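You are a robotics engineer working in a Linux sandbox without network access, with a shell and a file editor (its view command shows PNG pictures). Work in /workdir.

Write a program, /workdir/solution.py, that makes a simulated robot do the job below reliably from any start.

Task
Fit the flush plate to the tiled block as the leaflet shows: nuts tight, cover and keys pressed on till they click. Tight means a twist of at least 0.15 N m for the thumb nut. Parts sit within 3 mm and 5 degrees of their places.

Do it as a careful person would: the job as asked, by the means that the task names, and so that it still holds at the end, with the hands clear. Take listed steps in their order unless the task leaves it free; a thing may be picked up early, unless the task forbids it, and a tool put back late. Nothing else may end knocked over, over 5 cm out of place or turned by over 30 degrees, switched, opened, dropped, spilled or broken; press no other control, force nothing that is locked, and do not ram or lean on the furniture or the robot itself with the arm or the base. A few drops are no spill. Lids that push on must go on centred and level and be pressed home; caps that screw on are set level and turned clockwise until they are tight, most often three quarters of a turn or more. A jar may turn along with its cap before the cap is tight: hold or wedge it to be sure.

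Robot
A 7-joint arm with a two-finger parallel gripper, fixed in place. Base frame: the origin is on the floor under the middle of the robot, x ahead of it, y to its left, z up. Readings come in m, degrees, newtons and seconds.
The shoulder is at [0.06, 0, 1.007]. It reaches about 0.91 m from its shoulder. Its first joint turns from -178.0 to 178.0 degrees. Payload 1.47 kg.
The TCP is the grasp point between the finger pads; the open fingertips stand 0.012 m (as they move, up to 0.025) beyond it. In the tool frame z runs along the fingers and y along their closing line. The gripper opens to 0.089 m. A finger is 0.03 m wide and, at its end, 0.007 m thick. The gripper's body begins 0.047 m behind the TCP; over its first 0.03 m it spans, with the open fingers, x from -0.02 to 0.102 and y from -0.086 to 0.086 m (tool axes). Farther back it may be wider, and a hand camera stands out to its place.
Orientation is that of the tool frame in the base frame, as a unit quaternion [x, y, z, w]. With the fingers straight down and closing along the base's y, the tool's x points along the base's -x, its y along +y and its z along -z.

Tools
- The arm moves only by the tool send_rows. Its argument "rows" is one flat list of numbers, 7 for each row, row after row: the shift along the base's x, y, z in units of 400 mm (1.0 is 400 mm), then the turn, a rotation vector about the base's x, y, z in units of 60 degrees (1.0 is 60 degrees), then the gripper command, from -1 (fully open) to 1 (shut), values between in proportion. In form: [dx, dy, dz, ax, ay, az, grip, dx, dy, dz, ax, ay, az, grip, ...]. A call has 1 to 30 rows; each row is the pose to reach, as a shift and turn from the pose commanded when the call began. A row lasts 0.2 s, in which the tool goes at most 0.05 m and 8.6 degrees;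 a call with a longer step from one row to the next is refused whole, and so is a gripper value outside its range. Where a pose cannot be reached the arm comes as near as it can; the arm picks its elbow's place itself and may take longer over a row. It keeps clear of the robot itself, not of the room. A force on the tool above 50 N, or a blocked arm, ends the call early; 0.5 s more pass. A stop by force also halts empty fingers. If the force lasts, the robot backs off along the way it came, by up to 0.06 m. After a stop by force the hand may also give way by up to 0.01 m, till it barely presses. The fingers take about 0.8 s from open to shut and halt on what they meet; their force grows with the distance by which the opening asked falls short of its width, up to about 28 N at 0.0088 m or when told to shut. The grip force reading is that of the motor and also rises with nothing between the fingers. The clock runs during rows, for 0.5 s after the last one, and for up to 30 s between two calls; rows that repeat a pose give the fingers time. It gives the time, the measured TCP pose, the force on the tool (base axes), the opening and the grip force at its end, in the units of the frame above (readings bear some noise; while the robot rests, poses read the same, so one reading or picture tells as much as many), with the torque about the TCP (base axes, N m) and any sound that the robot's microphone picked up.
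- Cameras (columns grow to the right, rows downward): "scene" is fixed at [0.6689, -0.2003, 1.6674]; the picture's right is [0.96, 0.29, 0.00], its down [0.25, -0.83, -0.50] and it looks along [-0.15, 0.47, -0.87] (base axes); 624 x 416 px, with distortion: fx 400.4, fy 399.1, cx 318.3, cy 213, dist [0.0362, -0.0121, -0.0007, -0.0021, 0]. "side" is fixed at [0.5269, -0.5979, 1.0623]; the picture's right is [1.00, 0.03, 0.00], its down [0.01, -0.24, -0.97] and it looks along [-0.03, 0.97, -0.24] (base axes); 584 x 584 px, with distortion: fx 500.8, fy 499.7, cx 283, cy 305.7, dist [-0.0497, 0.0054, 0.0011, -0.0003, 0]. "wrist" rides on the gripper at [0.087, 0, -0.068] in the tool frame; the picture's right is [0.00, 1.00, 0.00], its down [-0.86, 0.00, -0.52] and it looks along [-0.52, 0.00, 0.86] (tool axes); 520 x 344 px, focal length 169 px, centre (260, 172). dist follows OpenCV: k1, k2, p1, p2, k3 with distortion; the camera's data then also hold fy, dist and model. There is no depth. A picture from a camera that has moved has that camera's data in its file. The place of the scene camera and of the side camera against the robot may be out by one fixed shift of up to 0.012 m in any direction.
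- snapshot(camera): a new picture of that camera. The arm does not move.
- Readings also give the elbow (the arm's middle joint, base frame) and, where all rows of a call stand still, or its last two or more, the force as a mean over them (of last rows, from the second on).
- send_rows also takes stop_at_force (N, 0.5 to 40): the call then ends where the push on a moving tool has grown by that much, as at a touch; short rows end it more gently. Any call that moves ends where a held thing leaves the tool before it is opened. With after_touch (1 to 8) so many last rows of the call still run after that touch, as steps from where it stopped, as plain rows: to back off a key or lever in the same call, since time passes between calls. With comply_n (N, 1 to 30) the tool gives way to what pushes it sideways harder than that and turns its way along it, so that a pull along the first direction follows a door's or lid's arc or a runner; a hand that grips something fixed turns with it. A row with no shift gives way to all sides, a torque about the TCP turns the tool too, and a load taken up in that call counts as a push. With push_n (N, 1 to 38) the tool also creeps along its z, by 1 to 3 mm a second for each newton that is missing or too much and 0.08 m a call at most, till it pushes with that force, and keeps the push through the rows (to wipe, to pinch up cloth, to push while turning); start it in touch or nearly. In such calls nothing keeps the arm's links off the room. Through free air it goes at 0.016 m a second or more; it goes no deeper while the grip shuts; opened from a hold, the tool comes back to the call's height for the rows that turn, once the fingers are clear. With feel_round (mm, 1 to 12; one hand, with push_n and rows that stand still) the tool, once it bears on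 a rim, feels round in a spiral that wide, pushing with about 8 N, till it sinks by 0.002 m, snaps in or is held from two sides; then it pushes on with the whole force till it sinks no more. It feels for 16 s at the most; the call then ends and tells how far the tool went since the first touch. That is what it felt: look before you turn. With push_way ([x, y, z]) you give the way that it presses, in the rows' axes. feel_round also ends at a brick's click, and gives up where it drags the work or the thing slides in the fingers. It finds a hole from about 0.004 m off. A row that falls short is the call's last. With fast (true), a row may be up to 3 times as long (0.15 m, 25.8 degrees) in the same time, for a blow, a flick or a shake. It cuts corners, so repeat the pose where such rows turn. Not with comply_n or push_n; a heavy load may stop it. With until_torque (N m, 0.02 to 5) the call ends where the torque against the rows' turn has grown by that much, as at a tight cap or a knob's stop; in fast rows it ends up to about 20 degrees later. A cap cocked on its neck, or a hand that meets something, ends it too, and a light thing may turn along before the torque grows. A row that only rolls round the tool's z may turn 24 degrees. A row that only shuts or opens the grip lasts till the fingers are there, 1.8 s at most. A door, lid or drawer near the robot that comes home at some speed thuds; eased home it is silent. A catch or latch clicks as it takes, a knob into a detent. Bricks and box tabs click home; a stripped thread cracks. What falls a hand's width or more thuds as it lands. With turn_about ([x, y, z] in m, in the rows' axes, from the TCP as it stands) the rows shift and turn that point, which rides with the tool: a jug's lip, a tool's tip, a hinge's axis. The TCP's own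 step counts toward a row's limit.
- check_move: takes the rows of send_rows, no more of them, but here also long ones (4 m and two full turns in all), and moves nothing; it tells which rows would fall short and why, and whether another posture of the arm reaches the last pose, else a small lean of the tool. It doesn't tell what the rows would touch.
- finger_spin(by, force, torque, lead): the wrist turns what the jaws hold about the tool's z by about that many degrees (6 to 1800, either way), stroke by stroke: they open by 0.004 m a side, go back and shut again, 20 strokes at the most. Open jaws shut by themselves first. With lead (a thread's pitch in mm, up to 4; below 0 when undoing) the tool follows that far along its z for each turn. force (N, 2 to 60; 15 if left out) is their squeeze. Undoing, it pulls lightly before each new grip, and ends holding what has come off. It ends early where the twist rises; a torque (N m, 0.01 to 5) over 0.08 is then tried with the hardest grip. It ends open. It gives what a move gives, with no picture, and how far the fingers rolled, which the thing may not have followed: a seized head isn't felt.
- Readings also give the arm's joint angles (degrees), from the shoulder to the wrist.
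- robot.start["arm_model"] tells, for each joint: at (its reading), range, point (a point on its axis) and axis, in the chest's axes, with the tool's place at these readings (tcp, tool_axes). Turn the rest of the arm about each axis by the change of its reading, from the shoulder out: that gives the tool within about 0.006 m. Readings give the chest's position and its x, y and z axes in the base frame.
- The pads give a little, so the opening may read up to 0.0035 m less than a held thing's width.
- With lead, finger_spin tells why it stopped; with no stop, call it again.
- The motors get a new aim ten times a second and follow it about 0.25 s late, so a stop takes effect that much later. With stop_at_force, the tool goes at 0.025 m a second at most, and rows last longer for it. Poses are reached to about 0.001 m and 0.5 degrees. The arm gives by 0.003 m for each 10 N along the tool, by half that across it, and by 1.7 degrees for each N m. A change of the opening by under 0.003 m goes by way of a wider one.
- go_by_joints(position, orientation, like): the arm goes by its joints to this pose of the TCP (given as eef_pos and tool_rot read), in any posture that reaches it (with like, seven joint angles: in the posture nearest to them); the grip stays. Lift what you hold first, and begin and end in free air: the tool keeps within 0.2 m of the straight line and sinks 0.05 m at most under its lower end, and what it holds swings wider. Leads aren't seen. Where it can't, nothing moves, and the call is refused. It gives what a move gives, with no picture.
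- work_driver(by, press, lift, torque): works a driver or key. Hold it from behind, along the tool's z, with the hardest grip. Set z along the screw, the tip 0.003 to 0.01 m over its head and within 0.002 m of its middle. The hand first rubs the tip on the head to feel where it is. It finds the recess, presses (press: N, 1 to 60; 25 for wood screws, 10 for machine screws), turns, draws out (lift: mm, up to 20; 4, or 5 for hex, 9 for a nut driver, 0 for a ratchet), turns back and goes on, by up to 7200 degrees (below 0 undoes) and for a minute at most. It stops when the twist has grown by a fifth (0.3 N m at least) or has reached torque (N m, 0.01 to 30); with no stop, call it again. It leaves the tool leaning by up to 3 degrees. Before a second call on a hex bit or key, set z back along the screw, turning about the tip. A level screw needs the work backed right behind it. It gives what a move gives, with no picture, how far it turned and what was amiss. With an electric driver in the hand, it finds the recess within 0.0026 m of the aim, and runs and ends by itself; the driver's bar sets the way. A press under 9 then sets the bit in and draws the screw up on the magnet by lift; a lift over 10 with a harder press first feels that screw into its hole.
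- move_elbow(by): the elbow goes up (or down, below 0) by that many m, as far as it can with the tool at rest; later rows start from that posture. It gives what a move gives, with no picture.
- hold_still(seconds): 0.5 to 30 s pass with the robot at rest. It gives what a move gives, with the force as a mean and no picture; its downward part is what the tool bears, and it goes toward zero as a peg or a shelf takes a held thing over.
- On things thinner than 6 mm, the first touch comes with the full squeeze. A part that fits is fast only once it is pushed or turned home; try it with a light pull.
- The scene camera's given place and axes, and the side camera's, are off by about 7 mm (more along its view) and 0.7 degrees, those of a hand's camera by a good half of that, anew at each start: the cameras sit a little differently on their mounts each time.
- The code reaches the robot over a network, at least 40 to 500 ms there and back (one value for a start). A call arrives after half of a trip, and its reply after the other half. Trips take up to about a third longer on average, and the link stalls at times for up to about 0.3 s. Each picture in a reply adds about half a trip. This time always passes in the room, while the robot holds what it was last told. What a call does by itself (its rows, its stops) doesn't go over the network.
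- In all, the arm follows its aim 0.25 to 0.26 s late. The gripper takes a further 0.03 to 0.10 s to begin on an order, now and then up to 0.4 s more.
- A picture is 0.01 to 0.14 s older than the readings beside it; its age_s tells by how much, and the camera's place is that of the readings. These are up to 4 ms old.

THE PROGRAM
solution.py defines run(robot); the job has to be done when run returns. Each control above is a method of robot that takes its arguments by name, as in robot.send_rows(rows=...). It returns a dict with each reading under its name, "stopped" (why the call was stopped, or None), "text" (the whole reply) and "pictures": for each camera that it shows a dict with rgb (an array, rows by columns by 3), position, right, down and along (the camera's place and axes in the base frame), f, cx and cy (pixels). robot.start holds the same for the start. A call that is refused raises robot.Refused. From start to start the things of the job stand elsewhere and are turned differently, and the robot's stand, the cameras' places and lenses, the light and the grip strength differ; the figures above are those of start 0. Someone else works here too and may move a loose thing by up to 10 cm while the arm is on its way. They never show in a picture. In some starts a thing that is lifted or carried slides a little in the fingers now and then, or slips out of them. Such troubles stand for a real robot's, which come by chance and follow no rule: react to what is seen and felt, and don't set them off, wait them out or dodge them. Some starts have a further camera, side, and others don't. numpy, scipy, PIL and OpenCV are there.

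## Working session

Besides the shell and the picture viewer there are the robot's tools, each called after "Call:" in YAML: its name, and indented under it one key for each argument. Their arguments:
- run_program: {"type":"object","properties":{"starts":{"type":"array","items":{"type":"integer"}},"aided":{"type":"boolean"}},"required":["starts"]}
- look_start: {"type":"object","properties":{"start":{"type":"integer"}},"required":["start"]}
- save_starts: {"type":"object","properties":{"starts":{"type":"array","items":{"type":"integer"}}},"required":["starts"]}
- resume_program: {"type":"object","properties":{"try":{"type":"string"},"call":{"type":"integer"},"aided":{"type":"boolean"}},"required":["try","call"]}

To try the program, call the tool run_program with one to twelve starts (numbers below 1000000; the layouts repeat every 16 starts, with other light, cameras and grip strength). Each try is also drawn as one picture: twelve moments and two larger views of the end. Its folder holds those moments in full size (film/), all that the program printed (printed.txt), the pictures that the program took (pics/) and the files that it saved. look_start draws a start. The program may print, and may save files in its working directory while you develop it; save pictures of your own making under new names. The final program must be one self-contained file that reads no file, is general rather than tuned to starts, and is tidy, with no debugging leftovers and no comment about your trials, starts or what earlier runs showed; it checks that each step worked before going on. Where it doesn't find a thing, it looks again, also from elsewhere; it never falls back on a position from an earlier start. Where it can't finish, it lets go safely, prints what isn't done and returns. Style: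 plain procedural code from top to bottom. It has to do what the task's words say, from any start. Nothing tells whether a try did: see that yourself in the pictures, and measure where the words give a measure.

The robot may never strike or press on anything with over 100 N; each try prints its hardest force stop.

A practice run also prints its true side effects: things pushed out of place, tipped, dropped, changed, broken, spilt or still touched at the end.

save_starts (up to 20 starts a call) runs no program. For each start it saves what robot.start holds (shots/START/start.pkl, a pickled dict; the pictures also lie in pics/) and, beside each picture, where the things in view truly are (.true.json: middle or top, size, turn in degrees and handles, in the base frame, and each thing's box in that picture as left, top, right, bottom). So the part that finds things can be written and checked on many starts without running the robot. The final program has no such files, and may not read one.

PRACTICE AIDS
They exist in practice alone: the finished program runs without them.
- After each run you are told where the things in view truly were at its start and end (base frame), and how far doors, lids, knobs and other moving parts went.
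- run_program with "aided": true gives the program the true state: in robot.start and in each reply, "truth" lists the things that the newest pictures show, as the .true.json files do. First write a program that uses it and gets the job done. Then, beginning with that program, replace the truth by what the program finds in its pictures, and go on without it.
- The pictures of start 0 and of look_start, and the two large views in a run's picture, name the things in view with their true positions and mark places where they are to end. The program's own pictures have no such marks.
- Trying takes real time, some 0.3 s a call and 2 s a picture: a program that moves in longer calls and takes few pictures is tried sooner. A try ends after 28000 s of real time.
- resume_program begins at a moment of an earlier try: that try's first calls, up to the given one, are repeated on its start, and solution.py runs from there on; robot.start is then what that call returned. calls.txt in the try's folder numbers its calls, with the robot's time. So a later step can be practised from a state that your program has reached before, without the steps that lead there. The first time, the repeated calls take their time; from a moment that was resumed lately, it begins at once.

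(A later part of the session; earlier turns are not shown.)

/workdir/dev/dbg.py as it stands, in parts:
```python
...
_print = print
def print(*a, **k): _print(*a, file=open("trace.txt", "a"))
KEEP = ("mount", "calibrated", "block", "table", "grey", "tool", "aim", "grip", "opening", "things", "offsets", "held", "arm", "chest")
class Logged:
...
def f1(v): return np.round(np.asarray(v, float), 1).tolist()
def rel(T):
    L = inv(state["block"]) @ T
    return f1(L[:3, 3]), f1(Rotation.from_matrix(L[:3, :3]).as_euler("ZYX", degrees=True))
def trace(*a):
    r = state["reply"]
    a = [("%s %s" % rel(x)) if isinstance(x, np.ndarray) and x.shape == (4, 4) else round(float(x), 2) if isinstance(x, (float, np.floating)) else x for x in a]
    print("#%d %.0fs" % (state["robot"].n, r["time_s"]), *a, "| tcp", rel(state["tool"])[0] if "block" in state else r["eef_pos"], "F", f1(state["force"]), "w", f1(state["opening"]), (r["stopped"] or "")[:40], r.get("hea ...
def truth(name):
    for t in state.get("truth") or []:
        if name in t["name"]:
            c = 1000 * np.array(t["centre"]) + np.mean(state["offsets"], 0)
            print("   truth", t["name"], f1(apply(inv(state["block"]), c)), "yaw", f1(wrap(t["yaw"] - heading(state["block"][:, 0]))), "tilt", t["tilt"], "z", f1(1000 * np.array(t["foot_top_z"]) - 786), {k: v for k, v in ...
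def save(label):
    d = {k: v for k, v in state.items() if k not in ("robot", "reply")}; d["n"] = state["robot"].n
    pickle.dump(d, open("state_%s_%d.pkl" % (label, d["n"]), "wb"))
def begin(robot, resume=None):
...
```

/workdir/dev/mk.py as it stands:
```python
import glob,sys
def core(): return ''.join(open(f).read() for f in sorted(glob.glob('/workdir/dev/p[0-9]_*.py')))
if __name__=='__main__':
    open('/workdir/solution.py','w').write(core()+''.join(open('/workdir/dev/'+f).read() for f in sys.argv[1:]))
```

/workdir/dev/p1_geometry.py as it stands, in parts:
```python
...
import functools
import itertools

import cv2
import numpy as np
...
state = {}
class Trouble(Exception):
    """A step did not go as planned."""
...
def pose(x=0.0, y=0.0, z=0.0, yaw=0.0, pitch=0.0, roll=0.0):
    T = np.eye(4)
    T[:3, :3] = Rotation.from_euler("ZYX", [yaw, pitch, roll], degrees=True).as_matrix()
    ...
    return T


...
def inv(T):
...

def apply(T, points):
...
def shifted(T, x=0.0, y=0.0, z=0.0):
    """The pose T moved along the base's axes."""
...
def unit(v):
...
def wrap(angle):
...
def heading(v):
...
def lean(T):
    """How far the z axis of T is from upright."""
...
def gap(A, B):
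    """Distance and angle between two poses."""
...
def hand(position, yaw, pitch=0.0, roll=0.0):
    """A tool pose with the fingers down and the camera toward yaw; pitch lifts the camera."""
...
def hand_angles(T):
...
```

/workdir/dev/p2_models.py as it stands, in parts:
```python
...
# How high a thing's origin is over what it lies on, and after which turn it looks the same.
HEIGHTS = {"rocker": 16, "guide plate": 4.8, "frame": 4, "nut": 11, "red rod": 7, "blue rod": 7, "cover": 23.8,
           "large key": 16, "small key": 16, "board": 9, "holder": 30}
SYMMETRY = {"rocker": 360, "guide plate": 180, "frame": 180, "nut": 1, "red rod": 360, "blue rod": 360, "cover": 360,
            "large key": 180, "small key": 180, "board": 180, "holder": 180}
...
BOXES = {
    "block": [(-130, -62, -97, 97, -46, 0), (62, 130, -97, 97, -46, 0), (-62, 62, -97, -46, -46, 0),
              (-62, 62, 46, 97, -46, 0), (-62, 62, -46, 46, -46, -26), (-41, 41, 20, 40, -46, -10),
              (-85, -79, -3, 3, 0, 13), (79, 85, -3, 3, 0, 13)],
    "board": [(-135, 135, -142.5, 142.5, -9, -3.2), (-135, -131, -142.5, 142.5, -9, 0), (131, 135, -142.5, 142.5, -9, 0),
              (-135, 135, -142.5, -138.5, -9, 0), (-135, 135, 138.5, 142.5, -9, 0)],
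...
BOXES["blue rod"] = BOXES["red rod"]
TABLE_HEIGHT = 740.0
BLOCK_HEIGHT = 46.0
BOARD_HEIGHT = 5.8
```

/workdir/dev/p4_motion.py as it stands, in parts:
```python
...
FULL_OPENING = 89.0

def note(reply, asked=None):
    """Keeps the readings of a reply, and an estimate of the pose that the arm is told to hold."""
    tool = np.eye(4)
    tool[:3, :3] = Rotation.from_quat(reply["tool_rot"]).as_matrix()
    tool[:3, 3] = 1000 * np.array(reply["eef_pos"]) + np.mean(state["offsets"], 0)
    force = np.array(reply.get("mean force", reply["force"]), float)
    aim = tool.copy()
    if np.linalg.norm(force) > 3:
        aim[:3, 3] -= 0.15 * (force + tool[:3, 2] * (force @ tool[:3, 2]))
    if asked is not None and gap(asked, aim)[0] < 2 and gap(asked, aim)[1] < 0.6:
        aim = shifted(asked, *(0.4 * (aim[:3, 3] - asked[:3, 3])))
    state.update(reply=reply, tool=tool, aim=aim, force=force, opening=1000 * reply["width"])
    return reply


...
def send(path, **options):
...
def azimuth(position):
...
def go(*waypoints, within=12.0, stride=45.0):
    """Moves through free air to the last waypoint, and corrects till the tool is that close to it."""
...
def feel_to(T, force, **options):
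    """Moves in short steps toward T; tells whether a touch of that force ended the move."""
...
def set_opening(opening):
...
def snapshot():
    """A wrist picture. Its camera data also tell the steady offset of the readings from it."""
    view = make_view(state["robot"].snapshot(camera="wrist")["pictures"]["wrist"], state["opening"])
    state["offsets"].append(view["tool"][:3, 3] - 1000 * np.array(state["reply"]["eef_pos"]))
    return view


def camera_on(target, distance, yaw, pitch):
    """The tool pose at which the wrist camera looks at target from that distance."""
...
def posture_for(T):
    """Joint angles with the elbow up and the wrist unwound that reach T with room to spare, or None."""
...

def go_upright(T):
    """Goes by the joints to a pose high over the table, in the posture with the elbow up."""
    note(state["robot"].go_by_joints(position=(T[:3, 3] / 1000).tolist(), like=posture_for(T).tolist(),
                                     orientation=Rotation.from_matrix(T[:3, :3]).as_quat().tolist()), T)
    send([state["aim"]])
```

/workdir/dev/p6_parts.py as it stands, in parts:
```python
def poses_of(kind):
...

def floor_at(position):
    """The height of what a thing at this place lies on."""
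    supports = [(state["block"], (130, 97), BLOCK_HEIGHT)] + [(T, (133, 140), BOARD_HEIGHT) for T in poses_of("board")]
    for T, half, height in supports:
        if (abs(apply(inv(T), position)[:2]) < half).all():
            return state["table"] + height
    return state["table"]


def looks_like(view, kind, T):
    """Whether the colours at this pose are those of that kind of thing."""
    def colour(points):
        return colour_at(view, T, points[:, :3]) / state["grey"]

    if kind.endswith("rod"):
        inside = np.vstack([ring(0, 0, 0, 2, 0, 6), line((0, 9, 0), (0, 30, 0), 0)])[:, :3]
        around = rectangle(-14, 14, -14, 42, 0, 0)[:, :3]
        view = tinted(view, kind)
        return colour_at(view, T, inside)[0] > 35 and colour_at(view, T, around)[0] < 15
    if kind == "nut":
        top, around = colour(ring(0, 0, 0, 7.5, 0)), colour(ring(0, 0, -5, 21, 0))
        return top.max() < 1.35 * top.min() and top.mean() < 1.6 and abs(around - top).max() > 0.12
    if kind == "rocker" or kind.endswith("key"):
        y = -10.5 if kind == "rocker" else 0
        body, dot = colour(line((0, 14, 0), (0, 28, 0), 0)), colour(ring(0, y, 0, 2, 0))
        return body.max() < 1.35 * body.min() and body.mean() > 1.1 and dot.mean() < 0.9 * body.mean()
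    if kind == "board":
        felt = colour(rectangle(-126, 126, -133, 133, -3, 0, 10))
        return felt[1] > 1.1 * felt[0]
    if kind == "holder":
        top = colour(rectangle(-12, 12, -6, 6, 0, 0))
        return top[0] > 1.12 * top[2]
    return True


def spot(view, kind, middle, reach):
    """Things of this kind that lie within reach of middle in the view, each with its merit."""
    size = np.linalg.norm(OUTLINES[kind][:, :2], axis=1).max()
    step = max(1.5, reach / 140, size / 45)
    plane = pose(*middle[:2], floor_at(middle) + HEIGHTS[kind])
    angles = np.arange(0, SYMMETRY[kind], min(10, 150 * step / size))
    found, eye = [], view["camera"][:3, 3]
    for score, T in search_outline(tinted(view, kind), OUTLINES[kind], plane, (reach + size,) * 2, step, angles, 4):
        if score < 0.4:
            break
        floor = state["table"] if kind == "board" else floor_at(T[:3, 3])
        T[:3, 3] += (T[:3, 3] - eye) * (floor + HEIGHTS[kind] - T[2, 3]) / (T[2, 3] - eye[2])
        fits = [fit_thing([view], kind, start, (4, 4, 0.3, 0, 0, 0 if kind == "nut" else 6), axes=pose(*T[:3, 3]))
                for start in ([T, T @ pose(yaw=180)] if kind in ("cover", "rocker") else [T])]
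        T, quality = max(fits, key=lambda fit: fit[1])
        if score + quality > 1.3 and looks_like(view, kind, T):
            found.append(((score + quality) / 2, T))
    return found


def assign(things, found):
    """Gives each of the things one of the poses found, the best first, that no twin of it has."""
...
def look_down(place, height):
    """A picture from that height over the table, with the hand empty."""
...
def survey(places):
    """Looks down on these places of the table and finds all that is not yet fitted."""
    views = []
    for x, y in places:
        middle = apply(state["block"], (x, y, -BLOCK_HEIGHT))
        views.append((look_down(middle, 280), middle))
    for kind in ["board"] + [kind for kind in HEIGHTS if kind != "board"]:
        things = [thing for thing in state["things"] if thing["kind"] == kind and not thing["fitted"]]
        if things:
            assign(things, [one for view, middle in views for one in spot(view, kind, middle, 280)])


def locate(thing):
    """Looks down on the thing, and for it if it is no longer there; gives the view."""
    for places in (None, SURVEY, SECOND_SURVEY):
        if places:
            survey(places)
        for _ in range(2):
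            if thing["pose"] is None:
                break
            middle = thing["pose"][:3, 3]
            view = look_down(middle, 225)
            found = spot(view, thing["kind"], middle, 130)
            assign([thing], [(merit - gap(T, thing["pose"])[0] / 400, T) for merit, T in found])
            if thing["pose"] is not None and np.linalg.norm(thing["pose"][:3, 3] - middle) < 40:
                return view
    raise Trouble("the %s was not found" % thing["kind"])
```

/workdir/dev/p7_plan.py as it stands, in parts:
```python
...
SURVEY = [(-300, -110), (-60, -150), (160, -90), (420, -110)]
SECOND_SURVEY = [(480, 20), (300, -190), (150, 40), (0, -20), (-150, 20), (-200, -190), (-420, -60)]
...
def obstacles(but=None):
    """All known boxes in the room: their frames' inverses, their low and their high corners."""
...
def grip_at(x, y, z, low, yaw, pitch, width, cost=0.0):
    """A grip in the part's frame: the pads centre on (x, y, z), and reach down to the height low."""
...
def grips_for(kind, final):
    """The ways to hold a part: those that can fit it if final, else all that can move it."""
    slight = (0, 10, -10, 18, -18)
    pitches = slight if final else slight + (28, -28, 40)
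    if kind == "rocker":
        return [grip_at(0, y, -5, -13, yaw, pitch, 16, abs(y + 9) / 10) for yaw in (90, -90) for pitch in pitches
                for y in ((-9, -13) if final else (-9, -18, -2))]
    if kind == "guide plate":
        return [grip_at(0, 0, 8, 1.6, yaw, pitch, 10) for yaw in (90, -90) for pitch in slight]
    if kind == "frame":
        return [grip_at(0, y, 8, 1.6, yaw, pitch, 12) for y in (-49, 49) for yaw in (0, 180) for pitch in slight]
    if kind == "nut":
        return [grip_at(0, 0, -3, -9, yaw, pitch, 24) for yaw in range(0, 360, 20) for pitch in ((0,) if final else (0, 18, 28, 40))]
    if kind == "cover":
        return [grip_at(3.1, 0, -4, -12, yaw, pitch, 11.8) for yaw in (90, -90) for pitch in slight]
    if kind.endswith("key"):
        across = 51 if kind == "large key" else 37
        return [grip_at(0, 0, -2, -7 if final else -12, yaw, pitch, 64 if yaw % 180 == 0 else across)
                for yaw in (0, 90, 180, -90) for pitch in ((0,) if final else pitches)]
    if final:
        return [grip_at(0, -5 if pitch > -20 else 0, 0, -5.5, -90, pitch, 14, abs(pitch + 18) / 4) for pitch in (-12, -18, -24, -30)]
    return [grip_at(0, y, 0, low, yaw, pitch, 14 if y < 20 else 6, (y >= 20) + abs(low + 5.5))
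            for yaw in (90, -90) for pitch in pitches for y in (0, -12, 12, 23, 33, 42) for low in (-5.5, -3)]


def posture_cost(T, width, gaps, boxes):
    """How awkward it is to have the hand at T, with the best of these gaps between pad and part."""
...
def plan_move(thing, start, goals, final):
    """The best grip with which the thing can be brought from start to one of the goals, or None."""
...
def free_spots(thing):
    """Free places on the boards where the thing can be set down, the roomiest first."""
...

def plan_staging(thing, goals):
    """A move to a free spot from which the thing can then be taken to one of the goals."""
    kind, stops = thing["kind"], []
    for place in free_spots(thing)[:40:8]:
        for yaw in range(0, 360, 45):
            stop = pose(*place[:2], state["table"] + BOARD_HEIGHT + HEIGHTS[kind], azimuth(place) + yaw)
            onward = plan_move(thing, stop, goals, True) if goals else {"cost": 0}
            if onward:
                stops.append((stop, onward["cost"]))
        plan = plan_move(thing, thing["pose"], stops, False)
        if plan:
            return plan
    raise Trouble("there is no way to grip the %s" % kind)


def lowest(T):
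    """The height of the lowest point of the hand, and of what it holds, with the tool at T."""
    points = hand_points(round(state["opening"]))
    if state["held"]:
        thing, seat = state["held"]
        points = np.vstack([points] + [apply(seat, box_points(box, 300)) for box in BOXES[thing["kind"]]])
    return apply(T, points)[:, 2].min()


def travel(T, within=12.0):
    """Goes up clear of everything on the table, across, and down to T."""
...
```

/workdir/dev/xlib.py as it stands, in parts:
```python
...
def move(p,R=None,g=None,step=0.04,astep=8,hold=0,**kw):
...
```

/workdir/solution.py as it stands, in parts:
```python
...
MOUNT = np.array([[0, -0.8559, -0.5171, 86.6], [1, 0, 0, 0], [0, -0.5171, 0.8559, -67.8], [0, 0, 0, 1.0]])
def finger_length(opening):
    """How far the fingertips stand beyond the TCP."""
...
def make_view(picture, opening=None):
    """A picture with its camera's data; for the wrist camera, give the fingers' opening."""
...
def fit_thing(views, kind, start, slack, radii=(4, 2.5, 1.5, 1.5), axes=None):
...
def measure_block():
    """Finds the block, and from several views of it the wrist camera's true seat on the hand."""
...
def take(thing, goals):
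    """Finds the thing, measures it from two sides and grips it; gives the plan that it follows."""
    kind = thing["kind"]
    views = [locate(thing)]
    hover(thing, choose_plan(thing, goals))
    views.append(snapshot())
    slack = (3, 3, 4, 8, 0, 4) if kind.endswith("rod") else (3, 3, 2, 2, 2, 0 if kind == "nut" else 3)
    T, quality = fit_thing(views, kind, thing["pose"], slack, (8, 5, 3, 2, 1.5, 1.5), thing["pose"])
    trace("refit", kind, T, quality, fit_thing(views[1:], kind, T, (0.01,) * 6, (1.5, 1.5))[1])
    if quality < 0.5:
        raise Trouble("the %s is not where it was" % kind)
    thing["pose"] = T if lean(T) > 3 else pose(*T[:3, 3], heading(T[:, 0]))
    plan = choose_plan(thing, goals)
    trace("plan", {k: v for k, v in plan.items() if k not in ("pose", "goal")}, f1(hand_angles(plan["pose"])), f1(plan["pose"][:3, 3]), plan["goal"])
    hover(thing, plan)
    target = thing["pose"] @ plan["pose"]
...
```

Call:
resume_program:
  try: "018_start16"
  call: 275
  aided: true

```text
start 16: the program ran to its end; ended at 536 s after 38 calls; force stops 0; side effects: key large is still touched; picture: runs/020_start16/film.png
truly, at the start (base frame, m): rocker middle [0.312, 0.517, 0.754], turned -143.0 degrees; push rod middle [0.778, 0.007, 0.747], turned -49.0 degrees; rocker middle [0.314, 0.367, 0.748], turned -150.0 degrees; push rod middle [0.7, -0.053, 0.747], turned -172.0 degrees; guide plate middle [0.177, 0.606, 0.754], turned -48.0 degrees; mounting frame middle [0.322, 0.659, 0.753], turned -48.0 degrees; thumb nut middle [0.839, 0.133, 0.745], turned -125.0 degrees; thumb nut middle [0.478, 0.161, 0.745], turned -78.0 degrees; cover plate middle [0.728, 0.233, 0.758], turned -45.0 degrees; large flush key middle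 [0.413, 0.263, 0.748], turned -126.0 degrees; small flush key middle [0.664, 0.067, 0.754], turned 81.0 degrees; rocker board middle [0.276, 0.618, 0.744], turned -48.0 degrees; tiled block middle [0.491, 0.414, 0.769], turned -45.0 degrees
truly, at the end (base frame, m): push rod middle [0.51, 0.395, 0.779], turned 146.0 degrees; guide plate middle [0.492, 0.413, 0.789], turned -45.0 degrees; mounting frame middle [0.49, 0.414, 0.793], turned 135.0 degrees; thumb nut middle [0.839, 0.133, 0.745], turned -125.0 degrees; cover plate middle [0.491, 0.414, 0.798], turned -45.0 degrees; large flush key middle [0.47, 0.434, 0.809], turned -45.0 degrees; small flush key middle [0.664, 0.067, 0.754], turned 81.0 degrees; tiled block middle [0.491, 0.414, 0.769], turned -45.0 degrees; rocker board middle [0.276, 0.618, 0.744], turned -48.0 degrees; flush plate leaflet middle [0.676, 0.655, 0.873], turned -48.0 degrees; key board middle [0.686, 0.191, 0.758], turned -45.0 degrees
```

```bash
cd /workdir/runs; d=$(ls -d 020*); cut -c1-260 $d/trace.txt
```

```text
#276 481s pull | tcp [-28.6, -0.5, 48.7] F [-0.2, 0.0, -0.1] w 50.9  
#277 482s back | tcp [-28.7, -0.3, 47.9] F [0.2, -0.4, 0.9] w 50.9  
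#278 485s held push 4 | tcp [-28.8, -0.6, 46.9] F [-1.1, -0.9, 3.2] w 50.9  
#279 487s held push 8 | tcp [-28.8, -0.6, 46.8] F [-1.9, -2.4, 7.2] w 50.9  
#280 489s held push 12 | tcp [-28.8, -0.6, 46.8] F [-3.4, -4.3, 11.5] w 50.9  
#281 491s held push 16 | tcp [-28.8, -0.6, 46.8] F [-4.9, -6.3, 15.4] w 50.9  
#282 492s pull | tcp [-28.9, -0.6, 46.9] F [-0.2, -1.2, 6.6] w 50.9  
#283 494s back | tcp [-28.8, -0.6, 46.8] F [-3.0, -2.3, 9.1] w 50.9  
#288 499s near | tcp [-28.5, -0.4, 56.4] F [-0.4, -0.4, -0.2] w 0.0  
   HEARD 289 send_rows snap
#289 501s tip push 2 | tcp [-28.6, 0.2, 54.3] F [0.4, 0.0, 1.9] w 0.0  snap
#290 504s tip push 4 | tcp [-28.7, 0.1, 54.2] F [0.7, -0.3, 3.9] w 0.0  
#291 506s tip push 6 | tcp [-28.7, 0.1, 54.2] F [-0.0, -1.4, 5.9] w 0.0  
#292 508s tip push 9 | tcp [-28.7, 0.1, 54.2] F [-0.9, -2.4, 8.4] w 0.0  
#293 510s tip push 12 | tcp [-28.7, 0.1, 54.2] F [-2.1, -4.0, 12.0] w 0.0  
#294 512s up | tcp [-26.4, -0.4, 65.1] F [0.7, 0.0, 0.4] w 0.0  
#300 517s near | tcp [-28.4, -0.6, 55.9] F [-0.4, -0.6, -0.5] w 0.0  
#301 519s tip push 2 | tcp [-28.3, -0.8, 54.5] F [-0.6, -0.4, 1.8] w 0.0  
#302 522s tip push 4 | tcp [-28.3, -0.8, 54.5] F [-0.9, -1.3, 3.9] w 0.0  
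#303 524s tip push 6 | tcp [-28.3, -0.9, 54.4] F [-1.5, -2.1, 5.4] w 0.0  
#304 526s tip push 9 | tcp [-28.2, -0.9, 54.4] F [-2.7, -3.4, 8.7] w 0.0  
#305 528s tip push 12 | tcp [-28.2, -0.9, 54.4] F [-3.6, -4.8, 11.6] w 0.0  
#306 529s up | tcp [-27.7, -0.3, 61.7] F [0.0, 0.1, -0.4] w 0.0  
#310 534s grip | tcp [-28.9, 0.6, 46.9] F [-0.6, 0.1, 2.8] w 51.2  
#311 535s pull | tcp [-29.0, 0.7, 46.9] F [0.5, 0.7, -2.0] w 51.2  
   HEARD 312 send_rows pop
#312 536s back | tcp [-29.7, 0.3, 47.9] F [0.1, 1.2, 0.8] w 51.2  pop
   truth large flush key [-29.5, -0.7, 22.9] yaw -0.0 tilt 0 z [15.0, 31.0] {}
```

```bash
cd /workdir/dev; cat > x5.py <<'EOF'
def run(robot):
    begin(robot); robot = state["robot"]
    T0 = hand((480, 0, 900), 0); go_upright(T0)
    def trial(name, f, n=10):
        E = []; t0 = state["reply"]["time_s"]
        for k in range(n):
            a = state["tool"].copy(); d = f((-1) ** k); E.append(state["tool"][:3, 3] - a[:3, 3] - d)
        print(name, "sd", np.round(np.sqrt((np.array(E) ** 2).mean(0)), 2), "s", round((state["reply"]["time_s"] - t0) / n, 1))
    def rows(d, m, **o):
        def f(s):
            note(robot.send_rows(rows=[v for k in range(1, m + 1) for v in (*(s * np.array(d) * k / m / 400), 0, 0, 0, -1)], **o)); return s * np.array(d)
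        return f
    for d, m in (((0, 0, 0.), 1), ((0.5, 0, 0), 1), ((1., 0, 0), 1), ((0, 0, 2.), 1), ((0, 0, 4.), 1), ((0, 0, 4.), 8), ((0, 0, 16.), 1), ((0, 0, 16.), 4), ((0, 0, 16.), 16)):
        trial("%s/%d" % (d, m), rows(d, m))
    trial("16/16 stop", rows((0, 0, 16.), 16, stop_at_force=5))
    def joints(s):
        T = shifted(state["tool"], z=8 * s)
        note(robot.go_by_joints(position=(T[:3, 3] / 1000).tolist(), like=state["reply"]["joint angles"], orientation=Rotation.from_matrix(T[:3, :3]).as_quat().tolist())); return np.array([0, 0, 8. * s])
    trial("joints", joints)
    for k in range(3):
        a = state["tool"].copy(); send([state["aim"]] * 3, push_n=4); print("push", f1(state["tool"][:3, 3] - a[:3, 3]), state["reply"]["time_s"])
EOF
python3 mk.py dbg.py x5.py
```

```text
(no output)
```

Call:
run_program:
  starts: [18]
  aided: true

```text
start 18: the program ran to its end; ended at 176 s after 115 calls; force stops 0; side effects: none; picture: runs/021_start18/film.png
truly, at the start (base frame, m): rocker middle [0.145, 0.494, 0.748], turned 10.0 degrees; push rod middle [0.593, 0.12, 0.753], turned 169.0 degrees; rocker middle [0.272, 0.431, 0.748], turned 86.0 degrees; push rod middle [0.494, 0.122, 0.747], turned 115.0 degrees; guide plate middle [0.117, 0.645, 0.754], turned -45.0 degrees; mounting frame middle [0.259, 0.704, 0.753], turned -45.0 degrees; thumb nut middle [0.398, 0.234, 0.745], turned 176.0 degrees; thumb nut middle [0.57, 0.084, 0.745], turned -67.0 degrees; cover plate middle [0.693, 0.269, 0.758], turned -45.0 degrees; large flush key middle [0.528, 0.228, 0.754], turned -45.0 degrees; small flush key middle [0.582, 0.175, 0.754], turned -45.0 degrees; rocker board middle [0.215, 0.66, 0.744], turned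 -45.0 degrees
truly, at the end (base frame, m): rocker middle [0.145, 0.494, 0.748], turned 10.0 degrees; push rod middle [0.593, 0.12, 0.753], turned 169.0 degrees; rocker middle [0.272, 0.431, 0.748], turned 86.0 degrees; push rod middle [0.494, 0.122, 0.747], turned 115.0 degrees; guide plate middle [0.117, 0.645, 0.754], turned -45.0 degrees; mounting frame middle [0.259, 0.704, 0.753], turned -45.0 degrees; thumb nut middle [0.398, 0.234, 0.745], turned 176.0 degrees; thumb nut middle [0.57, 0.084, 0.745], turned -67.0 degrees; cover plate middle [0.693, 0.269, 0.758], turned -45.0 degrees; large flush key middle [0.528, 0.228, 0.754], turned -45.0 degrees; small flush key middle [0.582, 0.175, 0.754], turned -45.0 degrees; key board middle [0.651, 0.226, 0.758], turned -45.0 degrees
```

```bash
cd /workdir/runs; d=$(ls -d 021*); cut -c1-260 $d/trace.txt
```

```text
(0, 0, 0.0)/1 sd [0.   0.08 0.03] s 0.8
(0.5, 0, 0)/1 sd [0.39 0.48 0.13] s 0.8
(1.0, 0, 0)/1 sd [0.29 0.11 0.6 ] s 0.8
(0, 0, 2.0)/1 sd [0.55 0.63 0.77] s 0.8
(0, 0, 4.0)/1 sd [0.5  0.92 0.63] s 0.8
(0, 0, 4.0)/8 sd [0.28 1.05 0.45] s 2.2
(0, 0, 16.0)/1 sd [1.01 0.79 0.89] s 0.8
(0, 0, 16.0)/4 sd [0.8  1.15 0.62] s 1.4
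(0, 0, 16.0)/16 sd [0.69 1.09 0.79] s 3.8
16/16 stop sd [0.35 0.34 1.03] s 3.8
joints sd [0.36 0.16 0.34] s 0.8
push [0.5, -0.1, -4.7] 173.6
push [-0.4, 0.0, -4.6] 174.8
push [0.4, 0.0, -5.2] 176.0
```

```bash
cd /workdir/dev
python3 - <<'EOF'
def sub(f,*pairs):
    s=open(f).read()
    for a,b in pairs:
        assert a in s,(f,a); s=s.replace(a,b)
    open(f,'w').write(s)
def between(f,a,b,new):
    s=open(f).read(); i=s.index(a); j=s.index(b,i) if b else len(s); open(f,'w').write(s[:i]+new+s[j:])
sub('p2_models.py',('''HEIGHTS = {"rocker": 16, "guide plate": 4.8, "frame": 4, "nut": 11, "red rod": 7, "blue rod": 7, "cover": 23.8,
           "large key": 16, "small key": 16, "board": 9, "holder": 30}''','''HEIGHTS = {"board": 9, "holder": 30, "cover": 23.8, "frame": 4, "guide plate": 4.8, "rocker": 16, "nut": 11,
           "red rod": 7, "blue rod": 7, "large key": 16, "small key": 16}'''))
sub('p4_motion.py',('''    state.update(reply=reply, tool=tool,''','''    listen(reply)
    state.update(reply=reply, tool=tool,'''),
('''def note(reply, asked=None):''','''def listen(reply):
    """Keeps track of the snaps and pops of the parts that click on."""
    state["sounds"] += re.findall("snap|click|pop|crack", str(reply.get("heard")))


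def note(reply, asked=None):'''),
('''    view = make_view(state["robot"].snapshot(camera="wrist")["pictures"]["wrist"], state["opening"])
''','''    reply = state["robot"].snapshot(camera="wrist")
    listen(reply)
    view = make_view(reply["pictures"]["wrist"], state["opening"])
'''))
between('p4_motion.py','def go_upright(T):',None,'''def go_by_joints(T, like):
    position = (T[:3, 3] - np.mean(state["offsets"], 0)) / 1000
    reply = note(state["robot"].go_by_joints(position=position.tolist(), like=[float(angle) for angle in like],
                                             orientation=Rotation.from_matrix(T[:3, :3]).as_quat().tolist()), T)
    if reply["stopped"]:
        raise Trouble("the arm was stopped (%s)" % reply["stopped"])


def go_upright(T):
    """Goes by the joints to a pose high over the table, in the posture with the elbow up."""
    like = posture_for(T)
    go_by_joints(T, state["reply"]["joint angles"] if like is None else like)


def go_exactly(T):
    """A last short move through free air, which the joints make more exactly than rows do."""
    for _ in range(3):
        go_by_joints(T, state["reply"]["joint angles"])
        if np.linalg.norm((state["tool"] - T)[:2, 3]) < 0.4:
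            break


def push(force, seconds=1.0, **options):
    """Presses straight down with that force."""
    send([state["aim"]] * round(5 * seconds), push_n=force, push_way=[0, 0, -1], **options)


''')
sub('p1_geometry.py',('import itertools\n','import itertools\nimport re\n'))
between('p6_parts.py','def floor_at(','def looks_like','''def floor_at(position, kind):
    """The height of what a thing of this kind lies on at this place."""
    larger = list(HEIGHTS)[:min(list(HEIGHTS).index(kind), 5)]
    supports = [(state["block"], "block")][:len(larger)] + [(T, other) for other in larger for T in poses_of(other)]
    tops = [state["table"]]
    for T, other in supports:
        x, y, _ = apply(inv(T), position)
        tops += [T[2, 3] + top for x0, x1, y0, y1, _, top in BOXES[other]
                 if x0 < x < x1 and y0 < y < y1 and min(x1 - x0, y1 - y0) > 21]
    return max(tops)


''')
sub('p6_parts.py',('floor_at(middle) + HEIGHTS[kind])','floor_at(middle, kind) + HEIGHTS[kind])'),
('''        floor = state["table"] if kind == "board" else floor_at(T[:3, 3])
        T[:3, 3] += (T[:3, 3] - eye) * (floor + HEIGHTS[kind] - T[2, 3]) / (T[2, 3] - eye[2])''','''        T[:3, 3] += (T[:3, 3] - eye) * (floor_at(T[:3, 3], kind) + HEIGHTS[kind] - T[2, 3]) / (T[2, 3] - eye[2])'''),
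('''    for kind in ["board"] + [kind for kind in HEIGHTS if kind != "board"]:''','''    for kind in HEIGHTS:'''),
('''def spot(view, kind, middle, reach):''','''def spot(view, kind, middle, reach, floor):'''),
('''floor_at(middle, kind) + HEIGHTS[kind])''','''floor + HEIGHTS[kind])'''),
('''spot(view, kind, middle, 280)])''','''spot(view, kind, middle, 280, state["table"] + 3)])'''))
between('p6_parts.py','def locate(thing):',None,'''def locate(thing):
    """Looks down on the thing, and all over the table if it is not there; gives the view."""
    kind = thing["kind"]
    for places in (None, SURVEY, SECOND_SURVEY):
        if places:
            survey(places)
        for _ in range(2):
            if thing["pose"] is None:
                break
            before = thing["pose"]
            middle = before[:3, 3]
            view = look_down(middle, 225)
            found = spot(view, kind, middle, 130, floor_at(middle, kind))
            T, quality = fit_thing([view], kind, before, (1, 1, 0.3, 0.3, 0.3, 1), (2, 1.5, 1.5))
            if quality > 0.75 and looks_like(view, kind, T):
                found.append((1.0, T))
            assign([thing], [(merit - gap(T, before)[0] / 400, T) for merit, T in found])
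            trace("locate", kind, thing["pose"], len(found), quality)
            if thing["pose"] is not None and gap(thing["pose"], before)[0] < 40:
                return view
    raise Trouble("the %s was not found" % kind)


''')
sub('p7_plan.py',('grip_at(3.1, 0, -4, -12,','grip_at(3.1, 0, -4, -9,'),('-7 if final else -12','-6 if final else -12'))
EOF
cat > p8_work.py <<'EOF'
# ---------------------------------------------------------------- taking and carrying

def choose_plan(thing, goals):
    return plan_move(thing, thing["pose"], goals, True) or plan_staging(thing, goals)


def hover(thing, plan):
    """Brings the open hand to just over the place where it is to grip."""
    state["grip"] = plan["width"] + 2 * plan["spare"]
    travel(shifted(thing["pose"] @ plan["pose"], z=28), within=3)


def take(thing, goals):
    """Finds the thing, measures it from two sides and grips it; gives the plan that it follows."""
    kind = thing["kind"]
    views = [locate(thing)]
    hover(thing, choose_plan(thing, goals))
    views.append(snapshot())
    slack = (3, 3, 4, 0.1, 8, 4) if kind.endswith("rod") else (3, 3, 2, 2, 2, 0 if kind == "nut" else 3)
    slack = (3, 3, 4, 8, 0, 4) if kind.endswith("rod") else slack
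    T, quality = fit_thing(views, kind, thing["pose"], slack, (8, 5, 3, 2, 1.5, 1.5))
    near = fit_thing(views[1:], kind, T, (0.01,) * 6, (1.5, 1.5))[1]
    trace("refit", kind, T, quality, near)
    if min(quality, near) < 0.5:
        raise Trouble("the %s is not where it was" % kind)
    thing["pose"] = T if lean(T) > 3 else pose(*T[:3, 3], heading(T[:, 0]))
    plan = choose_plan(thing, goals)
    trace("plan", plan["final"], plan["cost"], plan["spare"], f1(hand_angles(plan["pose"])), f1(plan["pose"][:3, 3]), plan["goal"])
    hover(thing, plan)
    target = thing["pose"] @ plan["pose"]
    go_exactly(shifted(target, z=16))
    feel_to(target, 5)
    trace("down", target)
    if state["tool"][2, 3] > target[2, 3] + 1:
        feel_to(target, 4)
    if gap(state["tool"], target)[0] > 3:
        raise Trouble("the fingers met something beside the %s" % kind)
    set_opening(0)
    if not -4 < state["opening"] - plan["width"] < 2:
        raise Trouble("the fingers did not close on the %s" % kind)
    seat = inv(plan["pose"])
    x, _, z = (inv(state["tool"]) @ thing["pose"] - seat)[:3, 3]
    state.update(held=(thing, shifted(seat, x, 0, z)), width=state["opening"])
    go(shifted(state["aim"], z=14), stride=7)
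    return plan


def held_pose():
    return state["tool"] @ state["held"][1]


def tool_for(T):
    """The tool pose that puts the held thing at T."""
    return T @ inv(state["held"][1])


def still_gripped():
    return state["opening"] > state["width"] - 3


def check_hold():
    """Makes sure that the thing is still in the fingers, and notes it if it has slid there."""
    thing, seat = state["held"]
    if not still_gripped():
        raise Trouble("the %s slipped out of the fingers" % thing["kind"])
    view = snapshot()
    axes = view["tool"] @ pose(*seat[:3, 3])
    fits = []
    for slide in (0, 4, 8, -4):
        fits.append(fit_thing([view], thing["kind"], view["tool"] @ pose(z=slide) @ seat, (1, 0.3, 2, 0.3, 3, 0.3),
                              (6, 4, 3, 2, 1.5, 1.5), axes))
        if fits[-1][1] > 0.7:
            break
    T, quality = max(fits, key=lambda fit: fit[1])
    shift = (inv(view["tool"]) @ T - seat)[:3, 3]
    across = np.linalg.norm(np.cross(shift, unit(seat[:3, 3] - MOUNT[:3, 3])))
    trace("hold q", quality, "shift", f1(shift), "across", across, "turn", f1(Rotation.from_matrix((inv(view["tool"]) @ T @ inv(seat))[:3, :3]).as_rotvec(degrees=True)))
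    if quality < 0.45:
        raise Trouble("the %s has moved too far in the fingers" % thing["kind"])
    if across > 0.7 or gap(T, view["tool"] @ seat)[1] > (3 if thing["kind"] in SMALL else 1):
        state["held"] = thing, inv(view["tool"]) @ T
        trace("SLID")


def carry(T):
    """Carries the held thing to the pose T, which is in free air."""
    over = tool_for(T)
    if hand_angles(over)[1] > 45 > hand_angles(state["aim"])[1]:
        travel(hand(over[:3, 3] + (0, 0, 50), azimuth(over[:3, 3])))
        go_upright(shifted(over, z=55))
    travel(over, within=3)
    check_hold()


def let_go(spare=3.0):
    state["held"][0]["pose"] = held_pose()
    state["held"] = None
    set_opening(state["width"] + 2 * spare)
    go_by_joints(shifted(state["tool"], z=12), state["reply"]["joint angles"])
    go(shifted(state["aim"], z=14))


def set_down(goal):
    thing = state["held"][0]
    carry(shifted(goal, z=10))
    feel_to(tool_for(shifted(goal, z=-4)), 3)
    trace("set down", held_pose())
    let_go()
    thing["pose"] = goal


def recover(thing):
    """After a mishap: frees the hand, and sets down on a free spot what it still holds."""
    if state["held"] and still_gripped():
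        go(shifted(state["aim"], z=20), stride=7)
        lying = pose(0, 0, 0, heading(held_pose()[:, 0])) if lean(held_pose()) < 45 else None
        grip = inv(state["held"][1])
        boxes = obstacles(thing)
        stops = [stop for place in free_spots(thing)[:40:8] for stop in stops_at(place, thing["kind"])]
        costs = [posture_cost(stop @ grip, round(state["width"]), (3,), boxes)[0] + index / 8 for index, stop in enumerate(stops)]
        stop = stops[np.argmin(costs)]
        travel(tool_for(shifted(stop, z=20)))
        feel_to(tool_for(shifted(stop, z=-6)), 3)
        let_go()
        thing["pose"] = stop
    elif state["held"]:
        place = held_pose()[:3, 3]
        state["held"] = None
        thing["pose"] = pose(*place[:2], floor_at(place, thing["kind"]) + HEIGHTS[thing["kind"]])
    else:
        set_opening(min(max(state["grip"], state["opening"] + 5), FULL_OPENING))
        go(shifted(state["aim"], z=30), stride=10)


# ---------------------------------------------------------------- fitting the parts

def fitted_pose(kind):
    """The measured pose of a fitted part, level and facing the same way as the block."""
    local = inv(state["block"]) @ poses_of(kind)[0]
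    return state["block"] @ pose(local[0, 3], local[1, 3], 0, wrap(2 * heading(local[:, 0])) / 2)


def seat_of(kind, x):
    """Where the part is to end."""
    base, y, z = SEATS[kind]
    return (state["block"] if base == "block" else fitted_pose(base)) @ pose(x, y, z, roll=-90 * kind.endswith("rod"))


def goals_for(kind, seat):
    """The poses at which the hand may leave the part, each with a cost."""
    if kind.endswith("rod"):
        return [(pose(*seat[:2, 3], seat[2, 3] + rise, azimuth(seat[:3, 3]) + 90 + yaw, 0, -90), abs(yaw) / 10 + rise / 3)
                for yaw in (0, 15, -15, 30, -30) for rise in (16, 20, 24)]
    if kind == "nut":
        return [(seat @ pose(z=6, yaw=yaw), 0) for yaw in range(0, 360, 30)]
    return [(seat @ pose(yaw=yaw), 0) for yaw in range(0, 360, SYMMETRY[kind])]


def insert(kind, goal):
    """Lowers the held part into its place; where it catches, it lifts it, looks and feels again."""
    entry, enough = ENTRIES[kind]
    if kind.endswith("rod"):
        entry = state["block"][2, 3] + 35 - goal[2, 3]
    carry(shifted(goal, z=entry + 8))
    for attempt in range(4):
        go_exactly(tool_for(shifted(goal, z=entry + 1.5)))
        feel_to(tool_for(shifted(goal, z=-1.5)), 5)
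        trace("lowered", held_pose())
        if attempt and held_pose()[2, 3] - goal[2, 3] > enough:
            push(6, 0.4, feel_round=2 + attempt)
            trace("felt", held_pose(), state["reply"]["text"].split("chest axes")[1][50:200].replace("\n", " "))
        if held_pose()[2, 3] - goal[2, 3] <= enough:
            return
        go(tool_for(shifted(goal, z=entry + 6)), stride=5)
        check_hold()
    raise Trouble("the %s does not go into its place" % kind)


def press(point, force):
    """Presses on a point with the tips of the shut fingers."""
    T = hand(point + (0, 0, finger_length(0)), heading(state["block"][:, 1]))
    state["grip"] = 0
    travel(shifted(T, z=14), within=3)
    go_exactly(shifted(T, z=2.5))
    push(min(force, 4), 1.2)
    push(force)
    trace("pressed", force)
    go(shifted(T, z=14), stride=7)


def clicked():
    return state["sounds"][-1:] in (["snap"], ["click"])


def click_on(kind, seat):
    """Presses the part till it is heard to click."""
    for x, force in ((0, 6), (0, 10), (-12, 12), (12, 12), (0, 16)):
        if not clicked():
            press(apply(seat, (3.1 + 7 * x if kind == "cover" else x, 0, 0)), force + 4 * (kind == "cover"))
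    if not clicked():
        raise Trouble("the %s does not click on" % kind)


def screw_down(seat):
    """Turns the nut down its stud till the twist has reached its mark twice in a row."""
    top, tight = held_pose()[2, 3], 0
    state["held"] = None
    for _ in range(8):
        reply = note(state["robot"].finger_spin(by=90 if tight else 1080, force=15, torque=NUT_TORQUE, lead=1.0))
        state["grip"] = 34
        rolled = abs(reply["fingers rolled"])
        top = max(seat[2, 3], top - rolled / 360)
        tight = tight + 1 if "twist" in (reply["stopped"] or "") and (rolled < 30 or not tight) else 0
        trace("spun", rolled, top - state["block"][2, 3])
        go_exactly(hand((*seat[:2, 3], top - 8.5 + finger_length(24)), azimuth(seat[:3, 3])))
        if tight == 2:
            return go(shifted(state["aim"], z=25), stride=9)
    raise Trouble("the nut does not get tight")


def measure_fit(thing, seat):
    """Measures the part from two sides; tells whether it sits in its place."""
    kind = thing["kind"]
    views = [snapshot()]
    state["grip"] = FULL_OPENING
    travel(camera_on(seat[:3, 3], 150, azimuth(seat[:3, 3]) + 40, 20))
    views.append(snapshot())
    slack = (2, 4, 2, 3, 0, 3) if kind.endswith("rod") else (2, 2, 3, 3, 3, 0 if kind == "nut" else 2)
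    fits = [fit_thing(views, kind, start, slack, (5, 3, 2, 1.5, 1.5)) for start in (seat, thing["pose"])]
    thing["pose"], quality = max(fits, key=lambda fit: fit[1])
    off = inv(seat) @ thing["pose"]
    turn = 0 if kind == "nut" or kind.endswith("rod") else abs(wrap(2 * heading(off[:, 0])) / 2)
    tilt = np.degrees(np.arccos(min(1, off[1, 1]))) if kind.endswith("rod") else lean(off)
    trace("measured", kind, thing["pose"], quality, "off", f1(off[:3, 3]), turn, tilt); truth(kind.split()[-1])
    return quality > 0.5 and np.linalg.norm(off[:3, 3]) < 2.2 and max(turn, tilt) < 4


def fit_once(thing, seat):
    """One go at fitting the part; tells whether it then sits in its place."""
    kind = thing["kind"]
    plan = take(thing, goals_for(kind, seat))
    if not plan["final"]:
        set_down(plan["goal"])
        return False
    state["sounds"] = []
    insert(kind, plan["goal"])
    if kind == "nut":
        screw_down(seat)
        thing["pose"] = seat
    else:
        if kind == "cover":
            push(10)
        let_go()
        if kind == "cover" or kind.endswith("key"):
            click_on(kind, seat)
    return measure_fit(thing, seat)


def fit_part(kind, x):
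    seat = seat_of(kind, x)
    loose = [thing for thing in state["things"] if thing["kind"] == kind and not thing["fitted"]]
    thing = min(loose, key=lambda thing: np.inf if thing["pose"] is None else gap(thing["pose"], seat)[0])
    reason = "the %s does not sit in its place" % kind
    for _ in range(10):
        try:
            if fit_once(thing, seat):
                thing["fitted"] = True
                return
        except (Trouble, state["robot"].Refused) as trouble:
            reason = str(trouble)
            trace("TROUBLE", reason); truth(kind.split()[-1])
            recover(thing)
    raise Trouble(reason)


def set_up(robot):
    start = robot.start
    kinds = ["board", "board", "holder"] + [kind for kind, _ in STEPS]
    state.update(robot=robot, arm=start["arm_model"], chest=pose(*(1000 * np.array(start["chest position"]))), mount=MOUNT,
                 calibrated=False, grip=FULL_OPENING, offsets=[np.zeros(3)], held=None, sounds=[],
                 things=[{"kind": kind, "pose": None, "fitted": False} for kind in kinds])
    note(start)


EOF
python3 - <<'EOF'
def sub(f,*pairs):
    s=open(f).read()
    for a,b in pairs:
        assert a in s,(f,a); s=s.replace(a,b)
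    open(f,'w').write(s)
sub('p8_work.py',('''    slack = (3, 3, 4, 0.1, 8, 4) if kind.endswith("rod") else (3, 3, 2, 2, 2, 0 if kind == "nut" else 3)
    slack = (3, 3, 4, 8, 0, 4) if kind.endswith("rod") else slack
''','''    slack = (3, 3, 4, 8, 0, 4) if kind.endswith("rod") else (3, 3, 2, 2, 2, 0 if kind == "nut" else 3)
'''),('''        lying = pose(0, 0, 0, heading(held_pose()[:, 0])) if lean(held_pose()) < 45 else None
''',''))
sub('p2_models.py',('TABLE_HEIGHT = 740.0','''SMALL = ("nut", "red rod", "blue rod")

# The leaflet's steps, each with the part's place from left to right on the block.
STEPS = [("rocker", -26), ("rocker", 26), ("guide plate", 0), ("frame", 0), ("nut", -82), ("nut", 82),
         ("red rod", -26), ("blue rod", 26), ("cover", 0), ("large key", -29), ("small key", 28.2)]
# What each part is lined up with, and its y and z when fitted.
SEATS = {"rocker": ("block", 10.5, -10), "guide plate": ("block", 0, -0.2), "frame": ("block", 0, 4), "nut": ("block", 0, 15),
         "red rod": ("guide plate", 0, 7), "blue rod": ("guide plate", 0, 7), "cover": ("frame", 0, 23.8),
         "large key": ("cover", 0, 30), "small key": ("cover", 0, 30)}
# How high over its goal a part may first touch, and from how high it is surely on its way in.
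ENTRIES = {"rocker": (16, 5), "guide plate": (5, 2), "frame": (13, 2.5), "nut": (3, 1.2), "red rod": (12, 2), "blue rod": (12, 2),
           "cover": (15, 2), "large key": (10, 2.5), "small key": (10, 2.5)}
NUT_TORQUE = 0.25
TABLE_HEIGHT = 740.0'''))
s=open('p7_plan.py').read()
i=s.index('def plan_staging'); j=s.index('def lowest')
s=s[:i]+'''def stops_at(place, kind):
    """The ways in which a thing can lie at a place on a board."""
    height = state["table"] + BOARD_HEIGHT + HEIGHTS[kind]
    return [pose(*place[:2], height, azimuth(place) + yaw) for yaw in range(0, 360, 45)]


def plan_staging(thing, goals):
    """A move to a free spot from which the thing can then be taken to one of the goals."""
    for place in free_spots(thing)[:40:8]:
        onward = [(stop, plan_move(thing, stop, goals, True)) for stop in stops_at(place, thing["kind"])]
        plan = plan_move(thing, thing["pose"], [(stop, move["cost"]) for stop, move in onward if move], False)
        if plan:
            return plan
    raise Trouble("there is no way to grip the %s" % thing["kind"])


'''+s[j:]
open('p7_plan.py','w').write(s)
sub('dbg.py',('''        if name in t["name"]:''','''        if name in t["name"] and "board" not in t["name"] and "leaflet" not in t["name"]:'''),
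('''"offsets", "held", "arm", "chest")''','''"offsets", "held", "arm", "chest", "width")'''))
EOF
cat > x6.py <<'EOF'
RESUME = None
def run(robot):
    begin(robot, RESUME)
    try:
        if not RESUME:
            trace("block q", measure_block())
            survey(SURVEY)
            print("survey:", *["%s %s;" % (t["kind"], rel(t["pose"])[0] if t["pose"] is not None else None) for t in state["things"]])
            state["step"] = 0
        while state["step"] < len(STEPS):
            kind, x = STEPS[state["step"]]; state["tag"] = kind; save("step%d" % state["step"])
            fit_part(kind, x); state["step"] += 1
        look_down(state["block"][:3, 3], 260); trace("END"); truth("")
        _print("ALL DONE")
    except Exception:
        print(traceback.format_exc()[-700:]); _print("FAILED step", state.get("step"), traceback.format_exc()[-150:])
EOF
python3 mk.py dbg.py x6.py; python3 -c "
import ast;ast.parse(open('/workdir/solution.py').read())"
```

```text
(no output)
```

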